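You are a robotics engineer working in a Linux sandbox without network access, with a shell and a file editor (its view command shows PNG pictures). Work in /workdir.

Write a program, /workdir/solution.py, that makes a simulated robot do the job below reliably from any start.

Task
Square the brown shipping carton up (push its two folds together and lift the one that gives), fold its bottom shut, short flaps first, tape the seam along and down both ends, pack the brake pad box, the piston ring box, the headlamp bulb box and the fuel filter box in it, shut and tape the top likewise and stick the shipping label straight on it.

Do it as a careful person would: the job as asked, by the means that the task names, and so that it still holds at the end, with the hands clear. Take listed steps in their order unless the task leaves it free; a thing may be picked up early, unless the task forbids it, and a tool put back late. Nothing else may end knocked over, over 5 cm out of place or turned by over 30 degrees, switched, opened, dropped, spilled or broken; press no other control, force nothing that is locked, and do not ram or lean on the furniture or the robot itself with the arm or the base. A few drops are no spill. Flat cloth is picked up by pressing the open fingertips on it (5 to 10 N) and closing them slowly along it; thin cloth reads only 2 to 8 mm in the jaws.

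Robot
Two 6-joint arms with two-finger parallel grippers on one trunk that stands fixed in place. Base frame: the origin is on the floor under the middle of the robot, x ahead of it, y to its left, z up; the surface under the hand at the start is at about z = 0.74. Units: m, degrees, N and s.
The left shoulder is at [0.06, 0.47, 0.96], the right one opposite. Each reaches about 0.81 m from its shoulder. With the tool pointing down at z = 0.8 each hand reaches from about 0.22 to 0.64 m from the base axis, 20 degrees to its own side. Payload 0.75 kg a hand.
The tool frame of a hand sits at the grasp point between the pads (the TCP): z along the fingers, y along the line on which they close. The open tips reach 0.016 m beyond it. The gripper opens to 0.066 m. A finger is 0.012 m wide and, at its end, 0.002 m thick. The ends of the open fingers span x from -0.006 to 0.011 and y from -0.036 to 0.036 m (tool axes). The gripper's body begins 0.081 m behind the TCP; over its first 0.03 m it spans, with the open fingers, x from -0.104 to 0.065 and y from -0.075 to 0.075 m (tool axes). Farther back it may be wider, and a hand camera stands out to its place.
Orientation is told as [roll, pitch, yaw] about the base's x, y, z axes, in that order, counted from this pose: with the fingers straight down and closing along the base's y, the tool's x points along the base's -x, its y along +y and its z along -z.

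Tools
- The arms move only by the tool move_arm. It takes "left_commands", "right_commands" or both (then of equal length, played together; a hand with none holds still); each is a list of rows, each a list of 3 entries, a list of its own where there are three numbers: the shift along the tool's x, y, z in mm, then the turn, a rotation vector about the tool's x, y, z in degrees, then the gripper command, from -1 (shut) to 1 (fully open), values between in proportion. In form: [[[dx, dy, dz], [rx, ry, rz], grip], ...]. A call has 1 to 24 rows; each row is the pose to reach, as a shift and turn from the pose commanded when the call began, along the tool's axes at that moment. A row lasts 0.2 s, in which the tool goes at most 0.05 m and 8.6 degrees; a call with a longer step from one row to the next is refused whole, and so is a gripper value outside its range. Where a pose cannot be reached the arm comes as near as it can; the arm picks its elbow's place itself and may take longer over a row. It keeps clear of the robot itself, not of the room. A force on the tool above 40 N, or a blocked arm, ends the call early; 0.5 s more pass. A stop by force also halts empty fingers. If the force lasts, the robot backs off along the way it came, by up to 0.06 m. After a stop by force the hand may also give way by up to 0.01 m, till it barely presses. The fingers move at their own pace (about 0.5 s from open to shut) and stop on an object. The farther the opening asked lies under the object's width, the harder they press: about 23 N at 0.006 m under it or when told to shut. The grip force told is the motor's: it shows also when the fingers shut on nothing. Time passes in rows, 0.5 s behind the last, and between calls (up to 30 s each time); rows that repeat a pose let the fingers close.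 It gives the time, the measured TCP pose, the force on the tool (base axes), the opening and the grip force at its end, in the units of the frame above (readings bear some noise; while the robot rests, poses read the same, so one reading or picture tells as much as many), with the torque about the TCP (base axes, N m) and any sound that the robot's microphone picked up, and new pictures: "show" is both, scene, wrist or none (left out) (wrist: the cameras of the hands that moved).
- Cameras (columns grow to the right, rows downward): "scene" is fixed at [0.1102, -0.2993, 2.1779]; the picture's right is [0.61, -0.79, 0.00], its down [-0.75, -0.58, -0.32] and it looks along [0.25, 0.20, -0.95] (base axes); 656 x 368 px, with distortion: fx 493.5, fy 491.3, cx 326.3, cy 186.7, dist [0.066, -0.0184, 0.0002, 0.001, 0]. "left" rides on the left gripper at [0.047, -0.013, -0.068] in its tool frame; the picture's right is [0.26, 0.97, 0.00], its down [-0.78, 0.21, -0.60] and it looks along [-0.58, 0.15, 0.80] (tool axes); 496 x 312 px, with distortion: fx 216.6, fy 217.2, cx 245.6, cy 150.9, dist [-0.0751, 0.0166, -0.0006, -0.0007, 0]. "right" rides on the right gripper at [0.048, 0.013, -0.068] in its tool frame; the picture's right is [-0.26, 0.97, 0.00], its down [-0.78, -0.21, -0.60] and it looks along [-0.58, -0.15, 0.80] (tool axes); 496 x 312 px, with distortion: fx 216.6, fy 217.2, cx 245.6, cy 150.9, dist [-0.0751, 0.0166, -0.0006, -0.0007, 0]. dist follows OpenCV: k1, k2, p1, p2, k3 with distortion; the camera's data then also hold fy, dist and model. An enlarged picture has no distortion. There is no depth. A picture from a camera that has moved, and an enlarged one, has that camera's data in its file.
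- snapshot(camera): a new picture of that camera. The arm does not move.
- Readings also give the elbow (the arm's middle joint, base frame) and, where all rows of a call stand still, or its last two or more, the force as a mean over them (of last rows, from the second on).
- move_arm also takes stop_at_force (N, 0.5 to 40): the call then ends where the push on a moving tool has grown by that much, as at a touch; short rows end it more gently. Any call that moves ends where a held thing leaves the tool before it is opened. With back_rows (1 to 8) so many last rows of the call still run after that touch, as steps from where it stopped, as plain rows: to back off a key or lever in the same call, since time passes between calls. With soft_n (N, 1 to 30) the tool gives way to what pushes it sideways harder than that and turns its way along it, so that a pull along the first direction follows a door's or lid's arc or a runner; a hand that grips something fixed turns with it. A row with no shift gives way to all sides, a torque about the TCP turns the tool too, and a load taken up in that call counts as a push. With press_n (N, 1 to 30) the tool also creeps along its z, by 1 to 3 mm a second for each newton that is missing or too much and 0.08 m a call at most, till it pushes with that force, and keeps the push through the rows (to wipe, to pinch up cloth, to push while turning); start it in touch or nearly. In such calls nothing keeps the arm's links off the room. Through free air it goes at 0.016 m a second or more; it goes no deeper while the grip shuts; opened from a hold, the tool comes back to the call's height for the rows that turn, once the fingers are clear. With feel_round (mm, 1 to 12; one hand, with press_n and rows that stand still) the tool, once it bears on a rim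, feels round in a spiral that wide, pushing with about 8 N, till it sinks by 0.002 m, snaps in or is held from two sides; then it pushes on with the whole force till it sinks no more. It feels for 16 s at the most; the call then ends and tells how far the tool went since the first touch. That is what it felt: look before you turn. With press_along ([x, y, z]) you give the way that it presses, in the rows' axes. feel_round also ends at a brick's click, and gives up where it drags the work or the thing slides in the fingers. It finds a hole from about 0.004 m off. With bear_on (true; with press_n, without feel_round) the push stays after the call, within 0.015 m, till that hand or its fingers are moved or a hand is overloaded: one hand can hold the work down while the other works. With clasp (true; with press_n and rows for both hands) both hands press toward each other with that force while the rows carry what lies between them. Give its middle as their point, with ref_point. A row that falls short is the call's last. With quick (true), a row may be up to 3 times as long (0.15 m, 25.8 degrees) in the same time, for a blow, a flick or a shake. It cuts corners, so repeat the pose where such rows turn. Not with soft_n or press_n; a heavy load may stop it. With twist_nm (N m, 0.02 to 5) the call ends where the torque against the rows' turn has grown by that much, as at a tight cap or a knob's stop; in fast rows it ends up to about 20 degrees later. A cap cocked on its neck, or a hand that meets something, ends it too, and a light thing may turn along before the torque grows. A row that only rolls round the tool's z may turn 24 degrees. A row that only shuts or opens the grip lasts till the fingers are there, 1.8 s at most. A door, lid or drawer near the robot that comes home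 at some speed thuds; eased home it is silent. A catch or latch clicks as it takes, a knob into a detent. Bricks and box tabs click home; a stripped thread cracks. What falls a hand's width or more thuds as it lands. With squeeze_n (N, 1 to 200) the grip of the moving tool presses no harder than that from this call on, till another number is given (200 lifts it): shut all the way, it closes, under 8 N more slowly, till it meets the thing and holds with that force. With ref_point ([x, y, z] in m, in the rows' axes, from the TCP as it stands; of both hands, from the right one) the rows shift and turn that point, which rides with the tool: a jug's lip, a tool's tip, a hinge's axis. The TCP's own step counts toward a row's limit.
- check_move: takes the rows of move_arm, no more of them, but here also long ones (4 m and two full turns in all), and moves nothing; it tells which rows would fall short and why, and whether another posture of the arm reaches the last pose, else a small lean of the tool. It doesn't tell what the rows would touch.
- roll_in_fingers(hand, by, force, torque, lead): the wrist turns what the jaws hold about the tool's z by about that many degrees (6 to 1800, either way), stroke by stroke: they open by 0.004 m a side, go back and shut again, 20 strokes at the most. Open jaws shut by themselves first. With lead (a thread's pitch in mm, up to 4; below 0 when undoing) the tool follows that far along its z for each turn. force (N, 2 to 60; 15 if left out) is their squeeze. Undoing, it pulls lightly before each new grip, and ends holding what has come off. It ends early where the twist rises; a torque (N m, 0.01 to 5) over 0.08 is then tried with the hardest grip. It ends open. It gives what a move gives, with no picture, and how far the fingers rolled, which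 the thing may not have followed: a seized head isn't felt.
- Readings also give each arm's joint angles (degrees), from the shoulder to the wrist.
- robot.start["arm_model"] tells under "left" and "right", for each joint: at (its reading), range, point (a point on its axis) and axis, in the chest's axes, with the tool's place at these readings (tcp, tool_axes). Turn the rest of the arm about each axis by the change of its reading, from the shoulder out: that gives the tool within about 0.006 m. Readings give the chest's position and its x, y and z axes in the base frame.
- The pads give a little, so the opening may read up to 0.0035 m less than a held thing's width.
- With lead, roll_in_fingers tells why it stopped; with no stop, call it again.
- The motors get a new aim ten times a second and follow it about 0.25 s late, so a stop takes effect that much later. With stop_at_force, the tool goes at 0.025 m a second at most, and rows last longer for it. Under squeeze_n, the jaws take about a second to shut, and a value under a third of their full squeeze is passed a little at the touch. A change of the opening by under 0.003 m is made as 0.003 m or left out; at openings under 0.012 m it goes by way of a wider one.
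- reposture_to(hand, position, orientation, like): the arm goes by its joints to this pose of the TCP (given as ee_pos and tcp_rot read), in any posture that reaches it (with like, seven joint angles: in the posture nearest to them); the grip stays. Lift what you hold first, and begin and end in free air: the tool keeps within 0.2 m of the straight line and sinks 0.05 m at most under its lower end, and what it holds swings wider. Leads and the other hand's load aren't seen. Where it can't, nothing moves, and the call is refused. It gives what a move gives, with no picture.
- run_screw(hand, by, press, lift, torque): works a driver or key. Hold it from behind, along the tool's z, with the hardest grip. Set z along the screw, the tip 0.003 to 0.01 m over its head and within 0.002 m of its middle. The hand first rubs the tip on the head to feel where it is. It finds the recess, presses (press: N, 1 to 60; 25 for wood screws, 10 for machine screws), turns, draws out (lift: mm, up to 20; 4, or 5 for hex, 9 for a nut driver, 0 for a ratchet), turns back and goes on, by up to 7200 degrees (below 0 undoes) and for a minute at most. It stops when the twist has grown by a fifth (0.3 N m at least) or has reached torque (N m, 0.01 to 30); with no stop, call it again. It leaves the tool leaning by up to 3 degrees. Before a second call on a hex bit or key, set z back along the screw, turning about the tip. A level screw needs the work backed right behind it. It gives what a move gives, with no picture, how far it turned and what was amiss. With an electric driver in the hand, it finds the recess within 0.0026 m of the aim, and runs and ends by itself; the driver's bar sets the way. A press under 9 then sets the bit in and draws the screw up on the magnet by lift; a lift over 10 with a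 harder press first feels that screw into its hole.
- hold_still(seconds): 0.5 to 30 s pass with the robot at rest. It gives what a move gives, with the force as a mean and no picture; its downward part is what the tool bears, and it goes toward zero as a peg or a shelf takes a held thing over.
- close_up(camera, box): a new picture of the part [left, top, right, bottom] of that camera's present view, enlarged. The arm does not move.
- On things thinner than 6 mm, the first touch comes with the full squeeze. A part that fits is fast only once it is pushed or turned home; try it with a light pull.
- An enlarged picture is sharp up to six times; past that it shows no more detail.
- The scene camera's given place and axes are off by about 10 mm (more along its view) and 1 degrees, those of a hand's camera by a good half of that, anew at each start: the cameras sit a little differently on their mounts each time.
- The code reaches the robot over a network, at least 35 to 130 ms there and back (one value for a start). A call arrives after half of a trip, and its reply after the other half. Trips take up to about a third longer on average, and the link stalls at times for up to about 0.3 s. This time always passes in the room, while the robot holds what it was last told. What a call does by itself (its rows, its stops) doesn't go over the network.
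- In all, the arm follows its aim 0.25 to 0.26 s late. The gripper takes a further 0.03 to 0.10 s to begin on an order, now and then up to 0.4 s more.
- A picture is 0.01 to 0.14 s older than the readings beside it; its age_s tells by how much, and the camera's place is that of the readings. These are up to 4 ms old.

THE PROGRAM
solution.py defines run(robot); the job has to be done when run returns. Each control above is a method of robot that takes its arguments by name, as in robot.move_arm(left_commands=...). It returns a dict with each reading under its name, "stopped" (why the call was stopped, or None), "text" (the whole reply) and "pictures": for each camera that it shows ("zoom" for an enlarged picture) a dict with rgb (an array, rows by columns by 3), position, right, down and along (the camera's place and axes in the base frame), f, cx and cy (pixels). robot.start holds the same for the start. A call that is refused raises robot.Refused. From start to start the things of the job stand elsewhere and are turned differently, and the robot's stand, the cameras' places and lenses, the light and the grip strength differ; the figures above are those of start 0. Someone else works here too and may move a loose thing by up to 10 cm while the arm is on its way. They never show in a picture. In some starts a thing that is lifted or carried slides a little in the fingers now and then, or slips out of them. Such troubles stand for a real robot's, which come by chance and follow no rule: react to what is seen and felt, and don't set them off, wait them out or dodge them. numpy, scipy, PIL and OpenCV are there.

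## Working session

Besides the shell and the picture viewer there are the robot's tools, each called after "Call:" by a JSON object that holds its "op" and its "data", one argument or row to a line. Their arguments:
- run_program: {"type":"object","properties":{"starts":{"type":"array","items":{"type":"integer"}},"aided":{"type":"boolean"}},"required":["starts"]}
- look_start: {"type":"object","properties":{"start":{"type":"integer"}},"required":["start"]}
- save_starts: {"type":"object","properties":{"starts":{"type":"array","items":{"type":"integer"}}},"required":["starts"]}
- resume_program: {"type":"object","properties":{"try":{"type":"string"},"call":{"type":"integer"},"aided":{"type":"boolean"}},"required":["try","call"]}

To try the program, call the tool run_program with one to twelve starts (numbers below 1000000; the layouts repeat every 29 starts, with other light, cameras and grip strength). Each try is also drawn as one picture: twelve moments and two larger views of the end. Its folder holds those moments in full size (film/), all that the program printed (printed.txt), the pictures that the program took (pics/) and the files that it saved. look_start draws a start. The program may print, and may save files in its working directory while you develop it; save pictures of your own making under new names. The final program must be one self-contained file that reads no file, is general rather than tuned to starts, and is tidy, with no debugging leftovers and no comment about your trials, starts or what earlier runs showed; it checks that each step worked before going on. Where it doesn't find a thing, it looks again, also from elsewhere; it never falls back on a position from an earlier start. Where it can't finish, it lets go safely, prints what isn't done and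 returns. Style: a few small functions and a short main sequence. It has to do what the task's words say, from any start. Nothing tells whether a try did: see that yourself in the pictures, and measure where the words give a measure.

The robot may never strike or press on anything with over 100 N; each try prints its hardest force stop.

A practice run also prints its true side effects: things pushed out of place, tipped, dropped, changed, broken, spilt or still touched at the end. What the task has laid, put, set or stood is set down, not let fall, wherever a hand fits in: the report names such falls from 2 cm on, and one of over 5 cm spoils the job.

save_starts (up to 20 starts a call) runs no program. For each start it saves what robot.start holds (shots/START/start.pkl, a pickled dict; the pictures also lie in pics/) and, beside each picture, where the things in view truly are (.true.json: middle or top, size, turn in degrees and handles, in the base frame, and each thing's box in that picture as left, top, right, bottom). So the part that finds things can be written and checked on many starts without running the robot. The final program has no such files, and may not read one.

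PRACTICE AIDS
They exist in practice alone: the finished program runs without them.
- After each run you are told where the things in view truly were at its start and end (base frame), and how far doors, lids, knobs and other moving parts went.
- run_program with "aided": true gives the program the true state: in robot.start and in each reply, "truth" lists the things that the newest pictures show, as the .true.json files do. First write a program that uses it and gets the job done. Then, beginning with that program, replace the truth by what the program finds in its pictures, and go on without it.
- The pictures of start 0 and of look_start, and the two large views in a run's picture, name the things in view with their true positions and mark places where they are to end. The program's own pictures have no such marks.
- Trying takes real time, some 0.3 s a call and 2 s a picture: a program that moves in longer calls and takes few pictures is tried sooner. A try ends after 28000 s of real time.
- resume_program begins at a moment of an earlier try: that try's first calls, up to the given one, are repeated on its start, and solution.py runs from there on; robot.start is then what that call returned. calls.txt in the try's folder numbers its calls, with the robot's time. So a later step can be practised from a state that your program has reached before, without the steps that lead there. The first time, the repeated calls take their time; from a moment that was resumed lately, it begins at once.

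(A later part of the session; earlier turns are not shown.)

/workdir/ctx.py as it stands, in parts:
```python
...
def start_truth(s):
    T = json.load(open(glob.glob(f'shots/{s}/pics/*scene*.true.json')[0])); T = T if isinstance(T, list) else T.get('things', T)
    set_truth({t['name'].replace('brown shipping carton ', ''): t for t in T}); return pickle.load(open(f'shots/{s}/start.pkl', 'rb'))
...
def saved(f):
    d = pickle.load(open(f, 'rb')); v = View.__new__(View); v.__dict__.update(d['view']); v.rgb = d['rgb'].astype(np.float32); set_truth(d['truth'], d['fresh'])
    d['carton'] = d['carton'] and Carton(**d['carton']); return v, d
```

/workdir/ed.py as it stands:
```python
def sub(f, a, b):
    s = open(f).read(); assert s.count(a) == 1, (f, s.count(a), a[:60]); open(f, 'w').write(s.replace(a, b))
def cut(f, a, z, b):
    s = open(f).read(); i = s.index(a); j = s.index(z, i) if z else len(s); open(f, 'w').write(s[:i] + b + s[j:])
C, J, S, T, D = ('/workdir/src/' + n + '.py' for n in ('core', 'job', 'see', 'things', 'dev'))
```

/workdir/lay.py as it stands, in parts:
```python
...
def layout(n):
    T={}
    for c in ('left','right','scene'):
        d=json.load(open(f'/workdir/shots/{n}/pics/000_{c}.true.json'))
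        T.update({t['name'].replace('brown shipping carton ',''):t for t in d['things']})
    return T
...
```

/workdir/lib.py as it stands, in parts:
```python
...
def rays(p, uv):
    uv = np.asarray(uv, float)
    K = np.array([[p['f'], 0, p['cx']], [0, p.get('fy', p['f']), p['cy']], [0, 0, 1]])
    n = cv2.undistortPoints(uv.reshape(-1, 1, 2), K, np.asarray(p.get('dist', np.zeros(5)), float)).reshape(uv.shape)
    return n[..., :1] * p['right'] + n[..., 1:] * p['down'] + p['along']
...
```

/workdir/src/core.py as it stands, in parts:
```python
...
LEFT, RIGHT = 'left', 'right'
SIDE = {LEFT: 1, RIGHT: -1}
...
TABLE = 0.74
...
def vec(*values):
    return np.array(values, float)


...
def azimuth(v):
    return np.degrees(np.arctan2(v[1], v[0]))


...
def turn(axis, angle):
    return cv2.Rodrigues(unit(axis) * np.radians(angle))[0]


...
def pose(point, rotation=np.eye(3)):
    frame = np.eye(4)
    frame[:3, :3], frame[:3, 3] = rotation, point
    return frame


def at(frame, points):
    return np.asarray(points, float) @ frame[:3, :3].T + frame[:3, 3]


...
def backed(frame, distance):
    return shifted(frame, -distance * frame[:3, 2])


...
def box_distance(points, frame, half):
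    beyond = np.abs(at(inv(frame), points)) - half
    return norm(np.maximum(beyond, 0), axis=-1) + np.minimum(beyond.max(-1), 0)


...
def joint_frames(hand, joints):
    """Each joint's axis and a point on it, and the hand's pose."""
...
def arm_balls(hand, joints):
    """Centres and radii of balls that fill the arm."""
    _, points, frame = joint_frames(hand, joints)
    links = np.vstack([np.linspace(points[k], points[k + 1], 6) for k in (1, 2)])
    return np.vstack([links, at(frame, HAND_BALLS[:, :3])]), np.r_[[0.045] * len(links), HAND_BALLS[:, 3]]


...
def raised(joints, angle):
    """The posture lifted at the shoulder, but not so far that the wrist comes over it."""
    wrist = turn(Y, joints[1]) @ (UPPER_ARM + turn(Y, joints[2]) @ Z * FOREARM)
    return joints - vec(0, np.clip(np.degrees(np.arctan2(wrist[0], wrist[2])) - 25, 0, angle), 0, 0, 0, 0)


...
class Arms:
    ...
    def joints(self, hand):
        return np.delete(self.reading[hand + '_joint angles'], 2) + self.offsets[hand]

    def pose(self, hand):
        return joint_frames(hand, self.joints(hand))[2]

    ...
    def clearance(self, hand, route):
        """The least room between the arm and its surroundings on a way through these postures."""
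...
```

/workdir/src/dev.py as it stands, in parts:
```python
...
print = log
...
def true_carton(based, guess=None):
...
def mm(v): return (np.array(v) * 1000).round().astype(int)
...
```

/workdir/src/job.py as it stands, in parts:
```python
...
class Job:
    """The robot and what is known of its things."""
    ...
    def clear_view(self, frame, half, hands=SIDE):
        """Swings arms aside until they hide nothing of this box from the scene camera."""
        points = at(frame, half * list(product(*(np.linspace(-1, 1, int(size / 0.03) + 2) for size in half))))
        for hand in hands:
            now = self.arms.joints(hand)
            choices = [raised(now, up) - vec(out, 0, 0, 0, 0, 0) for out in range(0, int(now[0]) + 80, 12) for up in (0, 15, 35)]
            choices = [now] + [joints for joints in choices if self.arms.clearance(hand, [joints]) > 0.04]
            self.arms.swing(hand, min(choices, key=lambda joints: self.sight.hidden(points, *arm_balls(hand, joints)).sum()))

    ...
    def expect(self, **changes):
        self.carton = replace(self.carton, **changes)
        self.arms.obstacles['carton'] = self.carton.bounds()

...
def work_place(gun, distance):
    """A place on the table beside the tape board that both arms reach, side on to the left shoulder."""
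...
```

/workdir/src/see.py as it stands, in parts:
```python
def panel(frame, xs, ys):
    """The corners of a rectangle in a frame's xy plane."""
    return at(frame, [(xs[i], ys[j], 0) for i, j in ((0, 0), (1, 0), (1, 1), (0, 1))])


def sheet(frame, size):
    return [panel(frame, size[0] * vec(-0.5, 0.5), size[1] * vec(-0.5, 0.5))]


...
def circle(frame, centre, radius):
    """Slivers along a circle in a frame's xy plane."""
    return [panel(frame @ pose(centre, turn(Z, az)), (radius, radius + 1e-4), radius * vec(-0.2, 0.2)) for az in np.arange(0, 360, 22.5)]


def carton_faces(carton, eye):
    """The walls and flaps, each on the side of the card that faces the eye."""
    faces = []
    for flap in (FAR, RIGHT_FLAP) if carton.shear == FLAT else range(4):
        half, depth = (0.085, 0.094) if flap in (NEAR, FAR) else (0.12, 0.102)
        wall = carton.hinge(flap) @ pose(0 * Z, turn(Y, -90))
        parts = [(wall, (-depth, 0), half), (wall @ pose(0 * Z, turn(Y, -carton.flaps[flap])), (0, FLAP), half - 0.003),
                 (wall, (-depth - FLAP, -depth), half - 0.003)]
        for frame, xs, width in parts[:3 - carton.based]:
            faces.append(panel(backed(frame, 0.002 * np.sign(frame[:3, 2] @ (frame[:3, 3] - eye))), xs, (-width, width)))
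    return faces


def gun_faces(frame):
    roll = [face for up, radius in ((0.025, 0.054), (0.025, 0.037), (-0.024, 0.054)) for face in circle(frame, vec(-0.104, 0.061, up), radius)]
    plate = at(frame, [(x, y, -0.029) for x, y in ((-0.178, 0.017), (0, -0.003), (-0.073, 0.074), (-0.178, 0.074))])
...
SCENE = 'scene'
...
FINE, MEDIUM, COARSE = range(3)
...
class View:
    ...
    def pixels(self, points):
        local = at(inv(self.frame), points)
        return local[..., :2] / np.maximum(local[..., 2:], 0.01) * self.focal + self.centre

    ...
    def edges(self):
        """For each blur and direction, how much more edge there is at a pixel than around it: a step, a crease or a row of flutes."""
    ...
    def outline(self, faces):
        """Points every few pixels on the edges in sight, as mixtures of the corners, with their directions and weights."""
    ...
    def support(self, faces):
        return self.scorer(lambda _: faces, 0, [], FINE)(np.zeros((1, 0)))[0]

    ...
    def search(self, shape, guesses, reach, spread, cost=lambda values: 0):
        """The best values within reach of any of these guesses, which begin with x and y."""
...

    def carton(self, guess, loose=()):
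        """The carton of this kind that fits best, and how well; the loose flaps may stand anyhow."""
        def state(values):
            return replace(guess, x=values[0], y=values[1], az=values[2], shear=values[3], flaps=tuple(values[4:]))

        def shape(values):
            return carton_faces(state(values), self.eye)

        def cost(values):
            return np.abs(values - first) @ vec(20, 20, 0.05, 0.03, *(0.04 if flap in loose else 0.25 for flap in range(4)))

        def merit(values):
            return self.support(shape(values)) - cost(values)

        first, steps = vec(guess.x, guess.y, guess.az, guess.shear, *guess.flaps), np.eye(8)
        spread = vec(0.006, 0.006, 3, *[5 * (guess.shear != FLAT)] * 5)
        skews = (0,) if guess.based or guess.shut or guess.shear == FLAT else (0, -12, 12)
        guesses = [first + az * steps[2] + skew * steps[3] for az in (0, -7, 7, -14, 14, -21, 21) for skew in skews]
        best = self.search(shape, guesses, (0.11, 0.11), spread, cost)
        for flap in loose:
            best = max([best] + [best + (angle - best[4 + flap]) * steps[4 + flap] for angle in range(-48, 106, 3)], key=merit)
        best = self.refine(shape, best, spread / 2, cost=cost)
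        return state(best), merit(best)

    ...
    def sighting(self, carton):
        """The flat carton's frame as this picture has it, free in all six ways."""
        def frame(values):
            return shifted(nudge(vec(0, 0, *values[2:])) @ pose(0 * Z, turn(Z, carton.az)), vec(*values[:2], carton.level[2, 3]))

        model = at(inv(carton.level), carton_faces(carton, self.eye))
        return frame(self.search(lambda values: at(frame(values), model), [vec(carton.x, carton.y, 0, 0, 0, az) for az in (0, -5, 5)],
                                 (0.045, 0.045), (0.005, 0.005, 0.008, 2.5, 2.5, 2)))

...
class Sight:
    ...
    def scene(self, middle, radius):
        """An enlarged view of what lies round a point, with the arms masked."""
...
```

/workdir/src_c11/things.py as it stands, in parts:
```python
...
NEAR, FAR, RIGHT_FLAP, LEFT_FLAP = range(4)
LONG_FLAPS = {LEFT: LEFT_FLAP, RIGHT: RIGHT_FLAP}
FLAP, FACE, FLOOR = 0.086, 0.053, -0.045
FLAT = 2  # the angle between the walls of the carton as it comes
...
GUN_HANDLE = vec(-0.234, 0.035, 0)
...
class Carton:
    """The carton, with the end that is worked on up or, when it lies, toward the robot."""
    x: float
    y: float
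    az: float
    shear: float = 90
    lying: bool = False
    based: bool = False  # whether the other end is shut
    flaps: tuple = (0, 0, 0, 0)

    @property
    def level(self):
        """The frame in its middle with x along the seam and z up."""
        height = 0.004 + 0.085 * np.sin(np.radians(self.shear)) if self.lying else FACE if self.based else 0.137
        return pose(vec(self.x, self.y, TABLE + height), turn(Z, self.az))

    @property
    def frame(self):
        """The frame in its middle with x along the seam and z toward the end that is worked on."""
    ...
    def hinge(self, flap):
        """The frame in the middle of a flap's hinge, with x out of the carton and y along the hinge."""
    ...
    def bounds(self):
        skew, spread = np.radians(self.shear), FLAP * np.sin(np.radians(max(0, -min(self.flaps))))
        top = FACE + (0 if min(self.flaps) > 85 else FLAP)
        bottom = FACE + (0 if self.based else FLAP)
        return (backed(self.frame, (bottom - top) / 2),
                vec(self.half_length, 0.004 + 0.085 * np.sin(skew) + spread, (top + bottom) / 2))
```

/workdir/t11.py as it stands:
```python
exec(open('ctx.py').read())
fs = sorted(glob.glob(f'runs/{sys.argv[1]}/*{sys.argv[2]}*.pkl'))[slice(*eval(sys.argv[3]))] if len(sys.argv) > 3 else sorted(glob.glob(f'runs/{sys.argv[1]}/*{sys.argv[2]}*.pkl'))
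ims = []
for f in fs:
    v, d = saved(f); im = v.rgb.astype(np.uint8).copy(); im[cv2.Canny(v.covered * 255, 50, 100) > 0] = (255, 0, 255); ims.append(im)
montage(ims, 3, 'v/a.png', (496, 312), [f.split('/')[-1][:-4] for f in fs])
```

View /workdir/v/a.png

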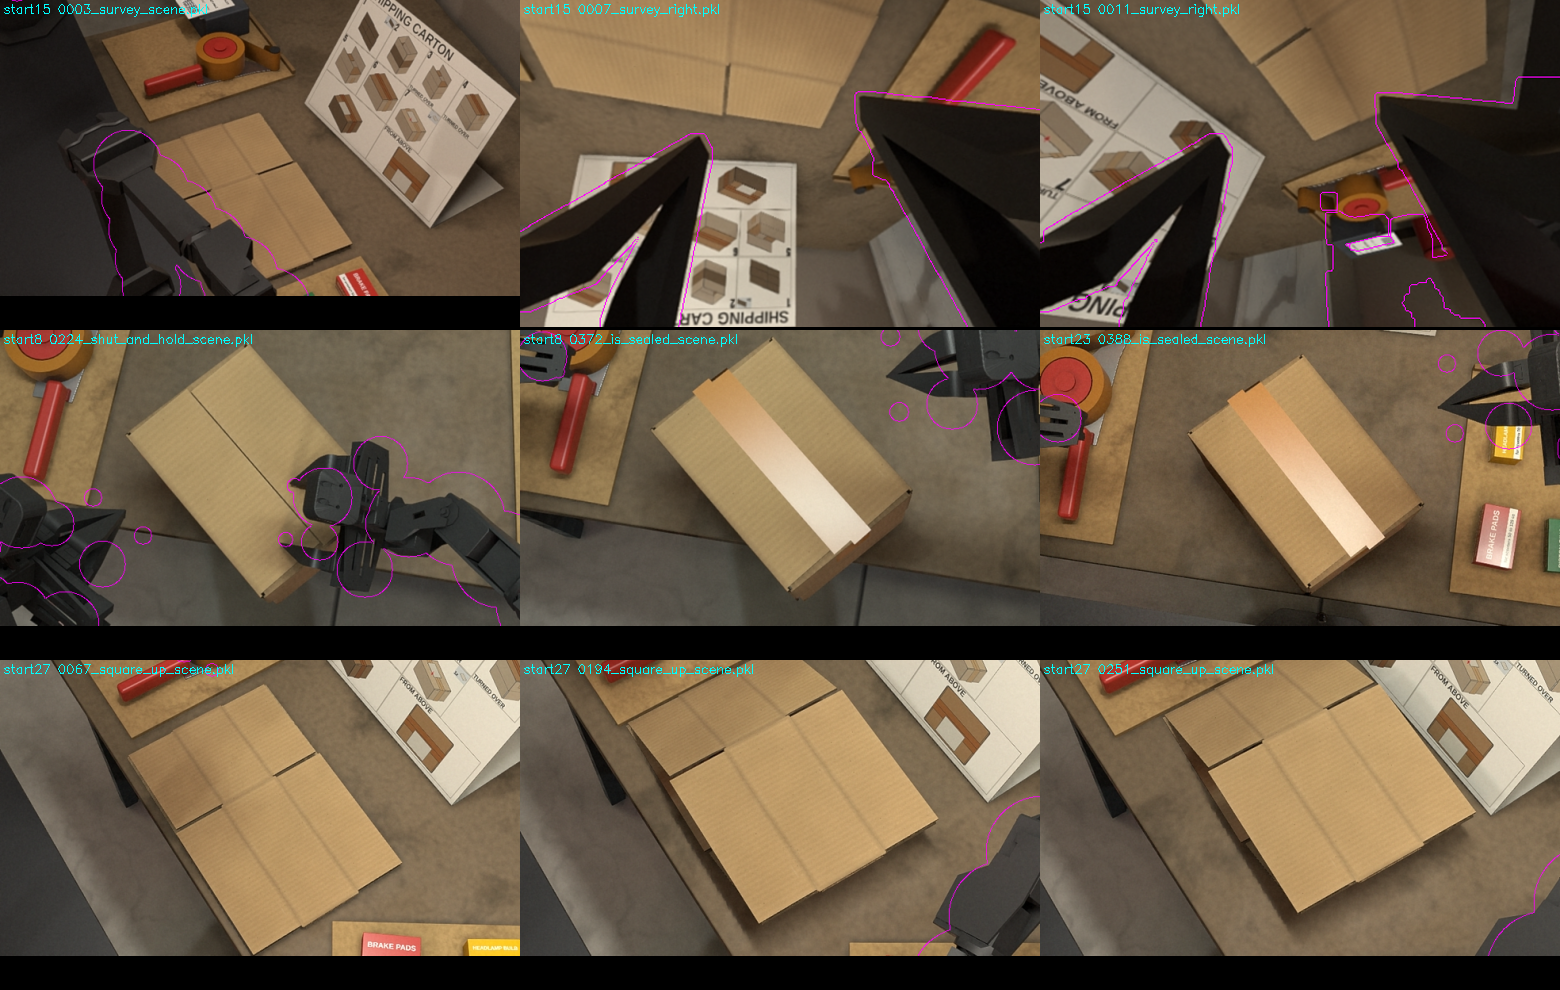

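```bash
cd /workdir && export OMP_NUM_THREADS=1 && cat lay.py; cat > t12.py <<'E'
exec(open('ctx.py').read())
from lay import layout
class R:
    def __init__(s, st): s.start = st
for n in range(29):
    st = start_truth(n); job = Job(R(st)); arms = job.arms; T = layout(n)
    a, b = np.array(T['left wall']['pivot']), np.array(T['back wall']['pivot']); m = a + (b - a) / .24 * .035
    c = Carton(m[0], m[1], azimuth(a - b), 2, True); lab = T['shipping label']
    gun = pose(vec(*lab['centre'][:2], .778), turn(Z, lab['yaw'] + 90)) @ pose(vec(-.155, -.164, 0) - GUN_HANDLE)
    def swing(hand, q): arms.reading = {**arms.reading, hand + '_joint angles': np.insert(q, 2, 0)}
    arms.swing = swing
    def hid(frame, half):
        P = at(frame, half * list(product(*(np.linspace(-1, 1, 7) for _ in half))))
        eye = job.sight.mounts[SCENE][:3, 3]; rays = (P - eye) / norm(P - eye, axis=1, keepdims=True); out = []
        for h in SIDE:
            ce, r = arm_balls(h, arms.joints(h)); out.append(round(100 * (norm(np.cross(rays[:, None], ce - eye), axis=-1) < r).any(1).mean()))
        return out
    job.clear_view(pose(vec(0.43, 0, TABLE)), vec(0.2, 0.33, 0.02)); out = [hid(*c.bounds())]
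    job.carton = c; job.expect(); f, h = c.bounds(); job.clear_view(f, h + .01); out.append(hid(f, h)); q = [arms.joints(h)[:3].round() for h in SIDE]
    for cc in (Carton(**work_place(gun, .52), flaps=(0, 0, -25, -25)), Carton(.44, at(gun, GUN_HANDLE)[1] - .32, 90, lying=True, based=True)):
        job.carton = cc; job.expect(); f, h = cc.bounds(); job.clear_view(f, h + .01); out.append(hid(f, h))
    print(n, job.sight.mounts[SCENE][:3, 3].round(2), f'c {m[0]:.2f} {m[1]:.2f} {c.az:.0f}', out if np.max(out) > 3 else '', q[1] if np.max(out) > 3 else '')
E
python3 t12.py
```

```text
import json,numpy as np
def layout(n):
    T={}
    for c in ('left','right','scene'):
        d=json.load(open(f'/workdir/shots/{n}/pics/000_{c}.true.json'))
        T.update({t['name'].replace('brown shipping carton ',''):t for t in d['things']})
    return T
if __name__=='__main__':
  for n in range(29):
    T=layout(n)
    f=lambda k,key='centre': np.round(np.ravel(T[k][key])[:2],3).tolist() if k in T else None
    y=lambda k:T.get(k,{}).get('yaw')
    try:
        a=np.array(T['left wall']['pivot']);b=np.array(T['back wall']['pivot'])
        c=(a+(b-a)/.24*.035)[:2].round(3),round(np.degrees(np.arctan2(*(a-b)[1::-1])))
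    except KeyError: c=(None,None)
    print(n,'mid',*c,'gun',f('red tape gun','handles'),y('red tape gun'),'sp',f('spares board'),y('spares board'), 'lab',f('shipping label'), y('shipping label'))
0 [ 0.11 -0.3   2.18] c 0.47 0.04 90  
1 [-0.09 -0.13  2.15] c 0.40 0.02 81  
2 [ 0.2  -0.09  1.88] c 0.44 -0.09 85  
3 [ 0.09 -0.15  1.88] c 0.41 -0.10 84  
4 [ 0.22 -0.18  1.84] c 0.42 -0.01 90  
5 [ 0.17 -0.78  1.5 ] c 0.47 -0.02 95  
6 [ 0.27 -0.39  1.85] c 0.49 -0.06 97  
7 [ 0.01 -0.21  2.16] c 0.42 -0.09 81  
8 [ 0.21 -0.07  1.86] c 0.47 -0.01 89  
9 [ 0.22 -0.31  1.83] c 0.45 -0.02 102  
10 [-0.01 -0.11  1.8 ] c 0.42 -0.06 94  
11 [ 0.07 -0.16  1.98] c 0.44 0.01 95  
12 [ 0.   -0.25  2.17] c 0.45 0.02 99  
13 [ 0.1  -0.31  1.86] c 0.40 -0.10 90  
14 [-0.09  0.1   2.13] c 0.42 -0.08 103  
15 [-0.12 -1.3   2.13] c 0.35 -0.15 93 [[0, 36], [0, 36], [0, 7], [0, 2]] [-75. -16. 103.]
16 [ 0.26 -0.26  1.85] c 0.39 0.04 101  
17 [ 0.2  -0.17  1.87] c 0.46 0.07 86  
18 [ 0.2  -0.16  1.9 ] c 0.42 -0.08 80  
19 [ 0.09 -0.08  1.87] c 0.42 -0.06 90  
20 [0.26 0.07 1.87] c 0.47 -0.01 90  
21 [ 0.05 -0.43  2.17] c 0.50 -0.12 95  
22 [ 0.23 -0.17  1.88] c 0.40 0.11 85  
23 [0.17 0.03 1.86] c 0.40 0.07 111  
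24 [ 0.08 -0.29  1.89] c 0.42 -0.06 90  
25 [ 0.13 -0.09  2.3 ] c 0.47 -0.08 83  
26 [ 0.19 -0.14  1.89] c 0.46 -0.12 109  
27 [ 0.21 -0.39  1.93] c 0.48 0.11 90  
28 [ 0.14 -0.03  1.82] c 0.48 0.07 82  
```

```bash
cd /workdir && export OMP_NUM_THREADS=1 && python3 - <<'E'
exec(open('ctx.py').read())
class R:
    def __init__(s, st): s.start = st
st = start_truth(15); job = Job(R(st)); arms = job.arms; c = Carton(.35,-.149,93,2,True); job.carton=c; job.expect()
frame,half=c.bounds(); P = at(frame, half * list(product(*(np.linspace(-1, 1, 7) for _ in half))))
eye = job.sight.mounts[SCENE][:3, 3]; rays = (P - eye) / norm(P - eye, axis=1, keepdims=True)
for q1,q2,q4 in ((12,77,90),(-16,103,90),(30,77,60),(45,60,60),(45,45,90),(-40,110,90),(-60,130,90)):
    out=[]
    for q0 in range(90,-100,-15):
        q=vec(q0,q1,q2,0,q4,50); ce,r=arm_balls(RIGHT,q)
        out.append(f"{round(100*(norm(np.cross(rays[:, None], ce - eye), axis=-1) < r).any(1).mean()):3d}{'!' if arms.clearance(RIGHT,[q])<.04 else ' '}")
    print(q1,q2,q4,*out, joint_frames(RIGHT,q)[2][:3,3])
v,d=saved('runs/136_start15/0003_survey_scene.pkl')
for y in (-.08,.08): print(v.carton(Carton(.43,y,95,FLAT,True)))
E
```

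```text
12 77 90   2    6!  10!  18!  24   34   41   39   41   44   32   18    8  [ 0.06  -0.895  1.03 ]
-16 103 90   6    6    6   11   18   25   35   44   55   59   46   35   14  [ 0.06  -0.756  1.065]
30 77 60   0    5!  14!  22!  31   37   33   31   34   27   14    6    0  [ 0.06  -1.007  0.892]
45 60 60   0!   6!  16!  26!  33!  29!  30!  27!  27!  13!   4!   0!   0! [ 0.06  -1.07   0.843]
45 45 90   0!   6!  16!  24!  33   29!  30!  26   27   13    4    0    0  [ 0.06  -1.025  0.914]
-40 110 90  10    4    8    8   16   27   35   51   53   56   49   31   20  [ 0.06  -0.679  1.128]
-60 130 90   9   10   13   15   24   28   29   30   34   27   23   15   10  [ 0.06  -0.596  1.062]
(Carton(x=np.float64(0.3418865454701196), y=np.float64(-0.10855257243646373), az=np.float64(91.66258219857146), shear=np.float64(2.0), lying=True, based=False, flaps=(np.float64(0.0), np.float64(0.0), np.float64(0.0), np.float64(0.0))), np.float64(6.940197376145074))
(Carton(x=np.float64(0.4093670225354251), y=np.float64(0.1298274640359455), az=np.float64(93.6662009287896), shear=np.float64(2.0), lying=True, based=False, flaps=(np.float64(0.0), np.float64(0.0), np.float64(0.0), np.float64(0.0))), np.float64(1.0871116281386195))
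```

```bash
cd /workdir && export OMP_NUM_THREADS=1 && python3 - <<'E'
from ed import *
sub(J, """            choices = [raised(now, up) - vec(out, 0, 0, 0, 0, 0) for out in range(0, int(now[0]) + 80, 12) for up in (0, 15, 35)]
""", """            bends = [raised(now, up)[1:3] for up in (0, 15, 35)] + [(12, 77)]
            choices = [vec(swing, *bend, *now[3:]) for swing in np.arange(now[0], -110, -12) for bend in bends]
""")
sub(T, "    flaps: tuple = (0, 0, 0, 0)\n", "    flaps: tuple = (0, 0, 0, 0)\n    taped: bool = False\n")
sub(S, "    return faces\n\n\ndef gun_faces", "    return faces + carton.taped * sheet(carton.frame @ pose(FACE * Z), (0.244, 0.048))\n\n\ndef gun_faces")
sub(S, "def carton(self, guess, loose=()):", "def carton(self, guess, loose=(), reach=0.11):")
sub(S, "self.search(shape, guesses, (0.11, 0.11), spread, cost)\n        for flap in loose:", "self.search(shape, guesses, (reach, reach), spread, cost)\n        for flap in () if guess.taped else loose:")
sub(S, "(0.045, 0.045), (0.005", "(0.06, 0.06), (0.005")
E
python3 - <<'E'
exec(open('/workdir/ctx.py').read())
for f in sorted(glob.glob('runs/136*/*is_sealed_scene.pkl')+glob.glob('runs/136_start8/022[89]*scene.pkl')+['runs/135_start3/0925_stick_label_scene.pkl']):
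    v,d=saved(f); c=d['carton']; t=true_carton(c.based,c)
    r=[v.carton(g,LONG_FLAPS.values()) for g in (replace(c,flaps=(90,90,53,53)),replace(c,flaps=(90,)*4,taped=True))]
    print(f[9:-10], np.round(t.flaps[2:]), *[f'| {np.round(a.flaps[2:])} {mm((a.x-t.x,a.y-t.y))} {m:.0f}' for a,m in r])
print()
for f in sorted(glob.glob('runs/136*/*shut_and_hold_scene.pkl')+glob.glob('runs/135*/0729*.pkl')):
    v,d=saved(f); c=d['carton']; t=true_carton(c.based,c)
    if c.flaps[3]<89 or box_distance(d['hands'][LEFT][:3,3],*c.bounds())<.03: continue
    r=[v.carton(g,(),.01) for g in (replace(c,flaps=(90,90,90,53)),replace(c,flaps=(90,)*4))]
    print(f[9:-20], np.round(t.flaps[2:]), *[f'| {np.round(a.flaps[2:])} {mm((a.x-t.x,a.y-t.y))} {m:.0f}' for a,m in r])
E
sed -n 150,165p runs/136_start13/calls.txt; ls runs/136_start13/film; python3 t11.py 136_start13 'fold_short' '0,6'
```

```text
start3/0925_stick_label [90. 90.] | [54. 45.] [ 0 -3] 36 | [89. 84.] [ 0 -3] 28
start23/0217_is_sealed [-23. -24.] | [53. 63.] [ 38 -48] 9 | [95. 90.] [-23  16] 5
start23/0388_is_sealed [90. 90.] | [57. 42.] [ 2 -7] 31 | [93. 90.] [ 2 -7] 27
start23/0468_is_sealed [90. 90.] | [57. 41.] [ 2 -7] 34 | [90. 89.] [-22 -31] 20
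start23/0544_is_sealed [90. 90.] | [57. 41.] [ 2 -7] 34 | [94. 75.] [ 2 -7] 19
start5/0185_is_sealed [-24. -22.] | [-24. -22.] [4 3] 52 | [90. 95.] [3 4] 17
start5/0345_is_sealed [90. 90.] | [55. 93.] [3 4] 34 | [90. 93.] [4 3] 50
start5/0526_is_sealed [90. 90.] | [55. 94.] [3 5] 30 | [89. 93.] [3 3] 44
start5/0703_is_sealed [90. 90.] | [55. 95.] [3 4] 36 | [88. 93.] [3 3] 39
start8/0179_is_sealed [-24. -23.] | [ 53. -35.] [ 40 -34] 18 | [79. 91.] [ 1 -1] 8
start8/0229_shut_and_hold [53. 54.] | [55. 55.] [3 3] 51 | [55. 80.] [2 4] 28
start8/0372_is_sealed [90. 90.] | [54. 45.] [2 3] 48 | [97. 80.] [2 3] 25
start8/0498_is_sealed [90. 90.] | [54. 45.] [3 3] 43 | [91. 90.] [15 18] 23
start8/0641_is_sealed [90. 90.] | [54. 45.] [2 3] 43 | [93. 86.] [2 3] 23

start23/0419_shu [90. 90.] | [90. 41.] [ 3 -8] 16 | [90. 90.] [ 3 -7] 7
start23/0443_shu [90. 90.] | [90. 41.] [ 3 -8] 17 | [90. 90.] [ 3 -7] 10
start23/0496_shu [90. 90.] | [90. 41.] [ 3 -8] 15 | [90. 90.] [ 2 -7] 6
start23/0519_shu [90. 90.] | [93. 41.] [ 3 -8] 16 | [90. 90.] [ 3 -7] 8
start5/0227_shu [90. 90.] | [90. 53.] [4 1] 26 | [90. 91.] [3 1] 28
start5/0349_shu [90. 90.] | [91. 74.] [4 3] 24 | [90. 92.] [4 3] 24
start5/0380_shu [90. 90.] | [90. 53.] [3 2] 25 | [90. 91.] [4 2] 25
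start5/0530_shu [90. 90.] | [90. 75.] [4 3] 21 | [90. 91.] [3 3] 23
start5/0562_shu [90. 90.] | [90. 53.] [4 2] 24 | [90. 90.] [4 2] 25
start8/0224_shu [90. 90.] | [90. 54.] [ 9 11] 16 | [90. 90.] [3 5] 13
start8/0259_shu [90. 90.] | [92. 53.] [3 5] 18 | [91. 90.] [2 4] 14
start8/0409_shu [90. 90.] | [90. 45.] [3 3] 18 | [93. 90.] [-14  21] 4
start8/0450_shu [90. 90.] | [90. 45.] [3 3] 18 | [90. 90.] [-18  16] 2
start8/0491_shu [90. 90.] | [90. 45.] [2 3] 20 | [91. 90.] [-14  22] 0
start8/0530_shu [90. 90.] | [90. 45.] [4 4] 23 | [90. 90.] [ 20 -14] 9
150 351.3 s move_arm
151 352.3 s move_arm
152 353.3 s move_arm
153 354.3 s move_arm
154 355.3 s move_arm
155 356.5 s move_arm
156 357.7 s move_arm
157 360.9 s move_arm
158 364.1 s move_arm
159 365.8 s move_arm
160 368.6 s move_arm
161 368.7 s close_up
162 373.0 s snapshot
163 374.9 s move_arm
164 377.2 s move_arm
165 379.2 s move_arm
00_0s.png
01_24s.png
02_52s.png
03_73s.png
04_105s.png
05_149s.png
06_197s.png
07_237s.png
08_276s.png
09_328s.png
10_393s.png
11_462s.png
```

View /workdir/v/a.png

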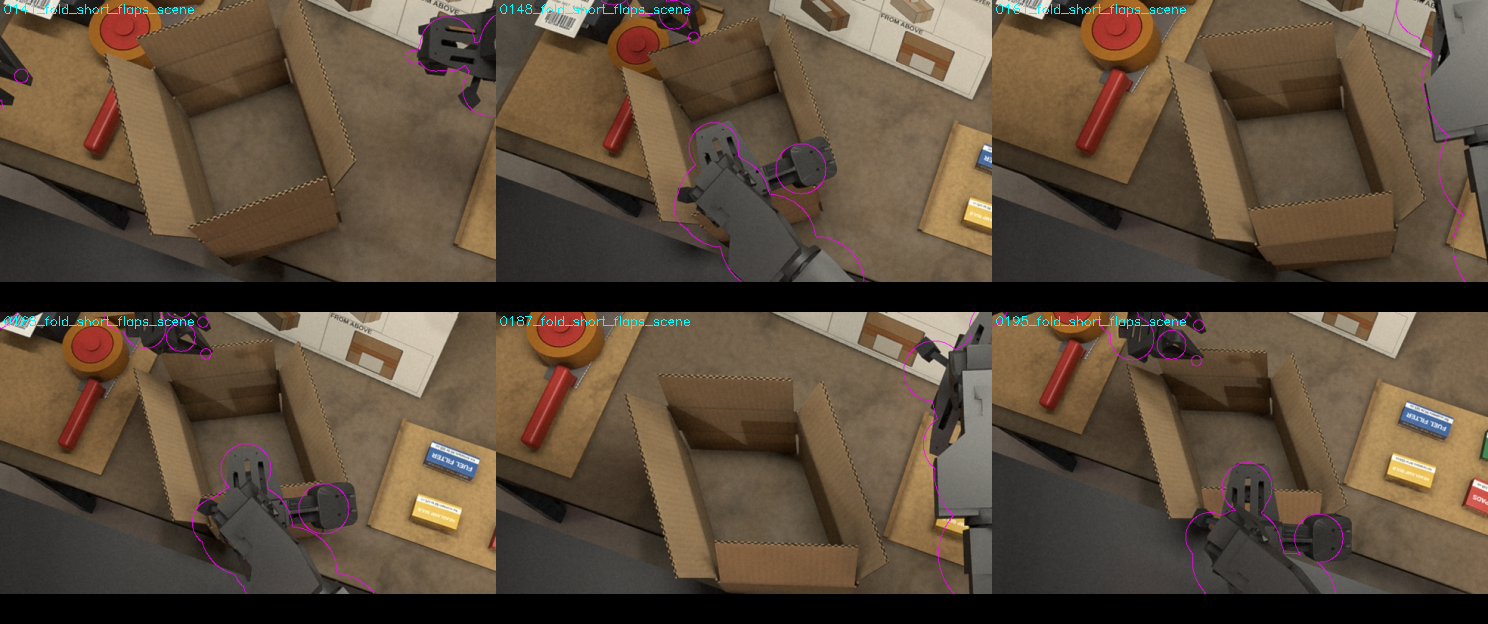

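```bash
cd /workdir && export OMP_NUM_THREADS=1 && python3 - <<'E'
exec(open('/workdir/ctx.py').read())
ims=[]
for f in ['runs/136_start8/0372_is_sealed_scene.pkl','runs/136_start23/0468_is_sealed_scene.pkl']:
    v,d=saved(f); c=d['carton']; a,m=v.carton(replace(c,flaps=(90,90,53,53)),LONG_FLAPS.values())
    for g in (a, replace(a,flaps=(90,)*4,taped=True)):
        F=carton_faces(g,v.eye); mix,di,w=v.outline(F); P=v.pixels(mix@np.reshape(F,(-1,3))); s=v.edges[FINE][di,(P[:,1]+1.5).astype(int),(P[:,0]+1.5).astype(int)]*w
        im=cv2.resize(v.rgb.astype(np.uint8),None,fx=1.5,fy=1.5)
        for p,x in zip(P,s): cv2.circle(im,tuple((p*1.5+.25).round().astype(int).tolist()),max(1,int(abs(x)*8)),(0,255,0) if x>0 else (255,0,255),-1)
        print(s.sum(), v.rgb.shape); h,w_=im.shape[:2]; ims.append(im[:, w_//5:-w_//5])
montage(ims,2,'v/a.png',(560,520))
E
```

```text
48.49487744222085 (373, 656, 3)
35.73575713026027 (373, 656, 3)
35.26154717467725 (373, 656, 3)
27.786011622473602 (373, 656, 3)
```

View /workdir/v/a.png

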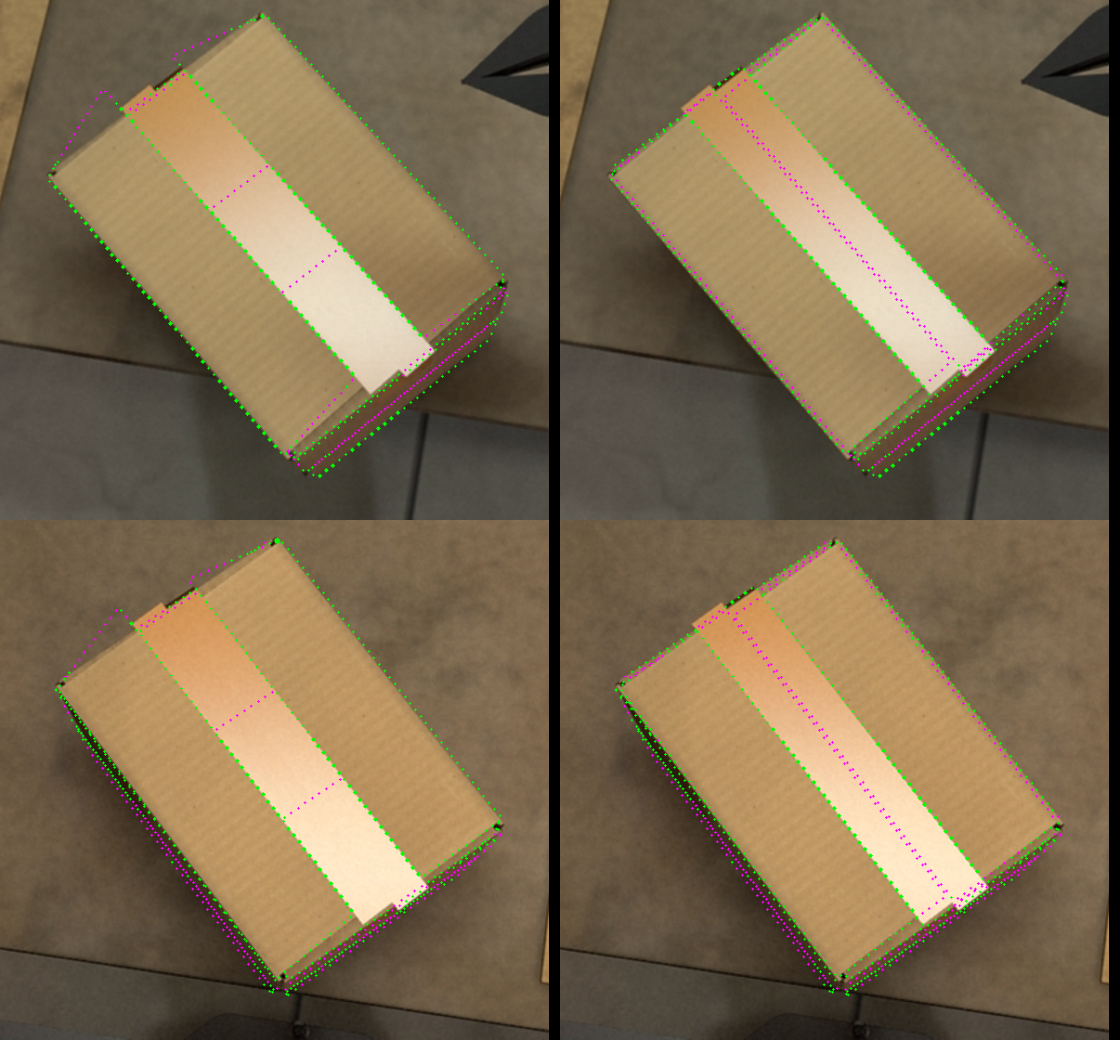

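```bash
cd /workdir && export OMP_NUM_THREADS=1 && python3 - <<'E'
from ed import *
cut(S, 'def carton_faces', 'def gun_faces', '''def carton_faces(carton, eye):
    """The walls and flaps, each on the side of the card that faces the eye; tape hides the seam."""
    sealed = carton.taped and carton.shut
    faces = [sheet(carton.frame @ pose(FACE * Z), size)[0] for size in ((0.236, 0.178), (0.24, 0.048)) if sealed]
    for flap in (FAR, RIGHT_FLAP) if carton.shear == FLAT else range(4):
        (half, depth), angle = (0.085, 0.094) if flap in (NEAR, FAR) else (0.12, 0.102), carton.flaps[flap]
        wall = carton.hinge(flap) @ pose(0 * Z, turn(Y, -90))
        parts = [(wall, (-depth, 0), half)] + [(wall, (-depth - FLAP, -depth), half - 0.003)] * (not carton.based)
        parts += [(wall @ pose(0 * Z, turn(Y, -angle)), (-0.002 * (angle > 70), FLAP), half - 0.003)] * (not sealed)
        for frame, xs, width in parts:
            faces.append(panel(backed(frame, 0.002 * np.sign(frame[:3, 2] @ (frame[:3, 3] - eye))), xs, (-width, width)))
    return faces


''')
sub(S, "for flap in () if guess.taped else loose:", "for flap in () if guess.shut else loose:")
sub(S, "*[5 * (guess.shear != FLAT)] * 5)", "5 * (guess.shear != FLAT), *[5 * (guess.shear != FLAT and not guess.shut)] * 4)")
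E
python3 - <<'E'
exec(open('/workdir/ctx.py').read())
for f in sorted(glob.glob('runs/136*/*is_sealed_scene.pkl')+glob.glob('runs/136_start8/022[89]*scene.pkl')+['runs/135_start3/0925_stick_label_scene.pkl']):
    v,d=saved(f); c=d['carton']; t=true_carton(c.based,c)
    r=[v.carton(g,LONG_FLAPS.values()) for g in (replace(c,flaps=(90,90,53,53)),replace(c,flaps=(90,)*4,taped=True))]
    print(f[9:-10], np.round(t.flaps[2:]), *[f'| {np.round(a.flaps[2:])} {mm((a.x-t.x,a.y-t.y))} {a.az-t.az:.0f} {m:.0f}' for a,m in r])
print()
for f in sorted(glob.glob('runs/136*/*shut_and_hold_scene.pkl')+glob.glob('runs/135*/0729*.pkl')):
    v,d=saved(f); c=d['carton']; t=true_carton(c.based,c)
    if c.flaps[3]<89 or box_distance(d['hands'][LEFT][:3,3],*c.bounds())<.03: continue
    c=replace(c,taped=int(f.split('/')[-1][:4])>300 and '135' not in f)
    r=[v.carton(g,(),.01) for g in (replace(c,flaps=(90,90,90,53)),replace(c,flaps=(90,)*4))]
    print(f[9:-20], np.round(t.flaps[2:]), *[f'| {np.round(a.flaps[2:])} {mm((a.x-t.x,a.y-t.y))} {a.az-t.az:.0f} {m:.0f}' for a,m in r])
E
```

```text
start3/0925_stick_label [90. 90.] | [54. 45.] [ 0 -3] 0 37 | [90. 90.] [ 0 -3] 0 32
start23/0217_is_sealed [-23. -24.] | [58. 63.] [ 38 -48] -1 10 | [90. 90.] [-21  18] -2 2
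start23/0388_is_sealed [90. 90.] | [57. 42.] [ 2 -7] -1 31 | [90. 90.] [ 2 -7] -1 24
start23/0468_is_sealed [90. 90.] | [57. 41.] [ 2 -7] -1 33 | [90. 90.] [ 1 -8] -1 25
start23/0544_is_sealed [90. 90.] | [57. 41.] [ 3 -6] -1 31 | [90. 90.] [ 1 -8] -1 27
start5/0185_is_sealed [-24. -22.] | [-24. -22.] [3 3] 0 51 | [90. 90.] [4 4] 0 19
start5/0345_is_sealed [90. 90.] | [55. 44.] [4 4] 0 32 | [90. 90.] [4 3] 0 44
start5/0526_is_sealed [90. 90.] | [55. 44.] [3 5] 0 26 | [90. 90.] [-12 -14] 0 39
start5/0703_is_sealed [90. 90.] | [55. 44.] [3 5] 0 33 | [90. 90.] [3 3] -0 46
start8/0179_is_sealed [-24. -23.] | [ 53. -34.] [ 40 -34] 1 20 | [90. 90.] [ 3 -1] -1 12
start8/0229_shut_and_hold [53. 54.] | [55. 56.] [2 3] 0 51 | [90. 90.] [2 4] -0 19
start8/0372_is_sealed [90. 90.] | [54. 45.] [2 3] 0 49 | [90. 90.] [2 3] 0 38
start8/0498_is_sealed [90. 90.] | [54. 45.] [3 3] 0 44 | [90. 90.] [3 3] -0 34
start8/0641_is_sealed [90. 90.] | [54. 45.] [2 3] 0 45 | [90. 90.] [2 3] 0 37

start23/0419_shu [90. 90.] | [91. 42.] [ 2 -7] -1 11 | [90. 90.] [ 2 -8] -1 26
start23/0443_shu [90. 90.] | [98. 41.] [ 2 -7] -1 12 | [90. 90.] [ 1 -8] -1 25
start23/0496_shu [90. 90.] | [93. 41.] [ 2 -7] -1 10 | [90. 90.] [ 1 -8] -1 26
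start23/0519_shu [90. 90.] | [95. 42.] [ 2 -7] -1 13 | [90. 90.] [ 1 -8] -1 28
start5/0227_shu [90. 90.] | [91. 53.] [4 2] 0 28 | [90. 90.] [3 2] 0 27
start5/0349_shu [90. 90.] | [91. 53.] [4 3] 0 21 | [90. 90.] [4 3] -0 42
start5/0380_shu [90. 90.] | [90. 53.] [3 2] 0 26 | [90. 90.] [3 2] 0 29
start5/0530_shu [90. 90.] | [89. 45.] [3 5] -0 17 | [90. 90.] [4 3] 0 37
start5/0562_shu [90. 90.] | [90. 52.] [3 3] 0 26 | [90. 90.] [3 2] -1 29
start8/0224_shu [90. 90.] | [94. 53.] [-1 -1] -0 18 | [90. 90.] [2 3] -0 14
start8/0259_shu [90. 90.] | [90. 53.] [2 3] 0 21 | [90. 90.] [1 3] -0 16
start8/0409_shu [90. 90.] | [90. 45.] [3 4] -0 19 | [90. 90.] [4 5] -0 30
start8/0450_shu [90. 90.] | [89. 45.] [0 1] -0 19 | [90. 90.] [3 4] 0 33
start8/0491_shu [90. 90.] | [90. 45.] [0 1] 0 23 | [90. 90.] [3 4] 0 33
start8/0530_shu [90. 90.] | [90. 53.] [ 20 -13] 0 7 | [90. 90.] [4 5] 0 33
```

```bash
cd /workdir && export OMP_NUM_THREADS=1 && python3 - <<'E'
exec(open('/workdir/ctx.py').read())
ims=[]
for f in ['runs/136_start5/0526_is_sealed_scene.pkl','runs/136_start8/0372_is_sealed_scene.pkl']:
    v,d=saved(f); c=d['carton']; t=true_carton(c.based,c); print(c)
    a,m=v.carton(replace(c,flaps=(90,)*4,taped=True))
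    for g in (a, replace(a,x=t.x+.003,y=t.y+.004)):
        F=carton_faces(g,v.eye); mix,di,w=v.outline(F); P=v.pixels(mix@np.reshape(F,(-1,3))); s=v.edges[FINE][di,(P[:,1]+1.5).astype(int),(P[:,0]+1.5).astype(int)]*w
        im=cv2.resize(v.rgb.astype(np.uint8),None,fx=1.5,fy=1.5)
        for p,x in zip(P,s): cv2.circle(im,tuple((p*1.5+.25).round().astype(int).tolist()),max(1,int(abs(x)*8)),(0,255,0) if x>0 else (255,0,255),-1)
        print(s.sum(), g.shear); h,w_=im.shape[:2]; ims.append(im[:, w_//5:-w_//5])
    print([round(v.support(carton_faces(replace(a,x=t.x+.003+s*np.cos(np.radians(t.az)),y=t.y+.004+s*np.sin(np.radians(t.az))),v.eye))) for s in np.arange(-.024,.025,.002)])
montage(ims[:3],3,'v/a.png',(520,500))
E
```

```text
Carton(x=np.float64(0.37205271702839426), y=np.float64(0.05424421949759762), az=np.float64(45.39756990722996), shear=np.float64(88.61607257987248), lying=False, based=False, flaps=(np.float64(89.86275148306294), np.float64(90.92280186069999), np.float64(93.13619707640703), np.float64(85.30252493183316)), taped=False)
39.98117842090627 107.29339854126403
14.345876004050176 107.29339854126403
[11, 13, 15, 14, 12, 5, 0, 2, 5, 5, 7, 11, 14, 12, 5, -2, -5, 0, 8, 10, 8, 2, 0, 4, 6]
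Carton(x=np.float64(0.4058716238959941), y=np.float64(0.062024114141538585), az=np.float64(50.20639530789504), shear=np.float64(89.77957168855606), lying=False, based=False, flaps=(np.float64(89.77345245935315), np.float64(90.16178784095466), np.float64(90.52170419861052), np.float64(87.43082286174048)), taped=False)
38.57998687401414 88.22518078577494
36.110416226089 88.22518078577494
[23, 24, 20, 24, 28, 19, 17, 24, 29, 18, 19, 33, 36, 25, 19, 17, 25, 24, 20, 19, 23, 26, 23, 20, 19]
```

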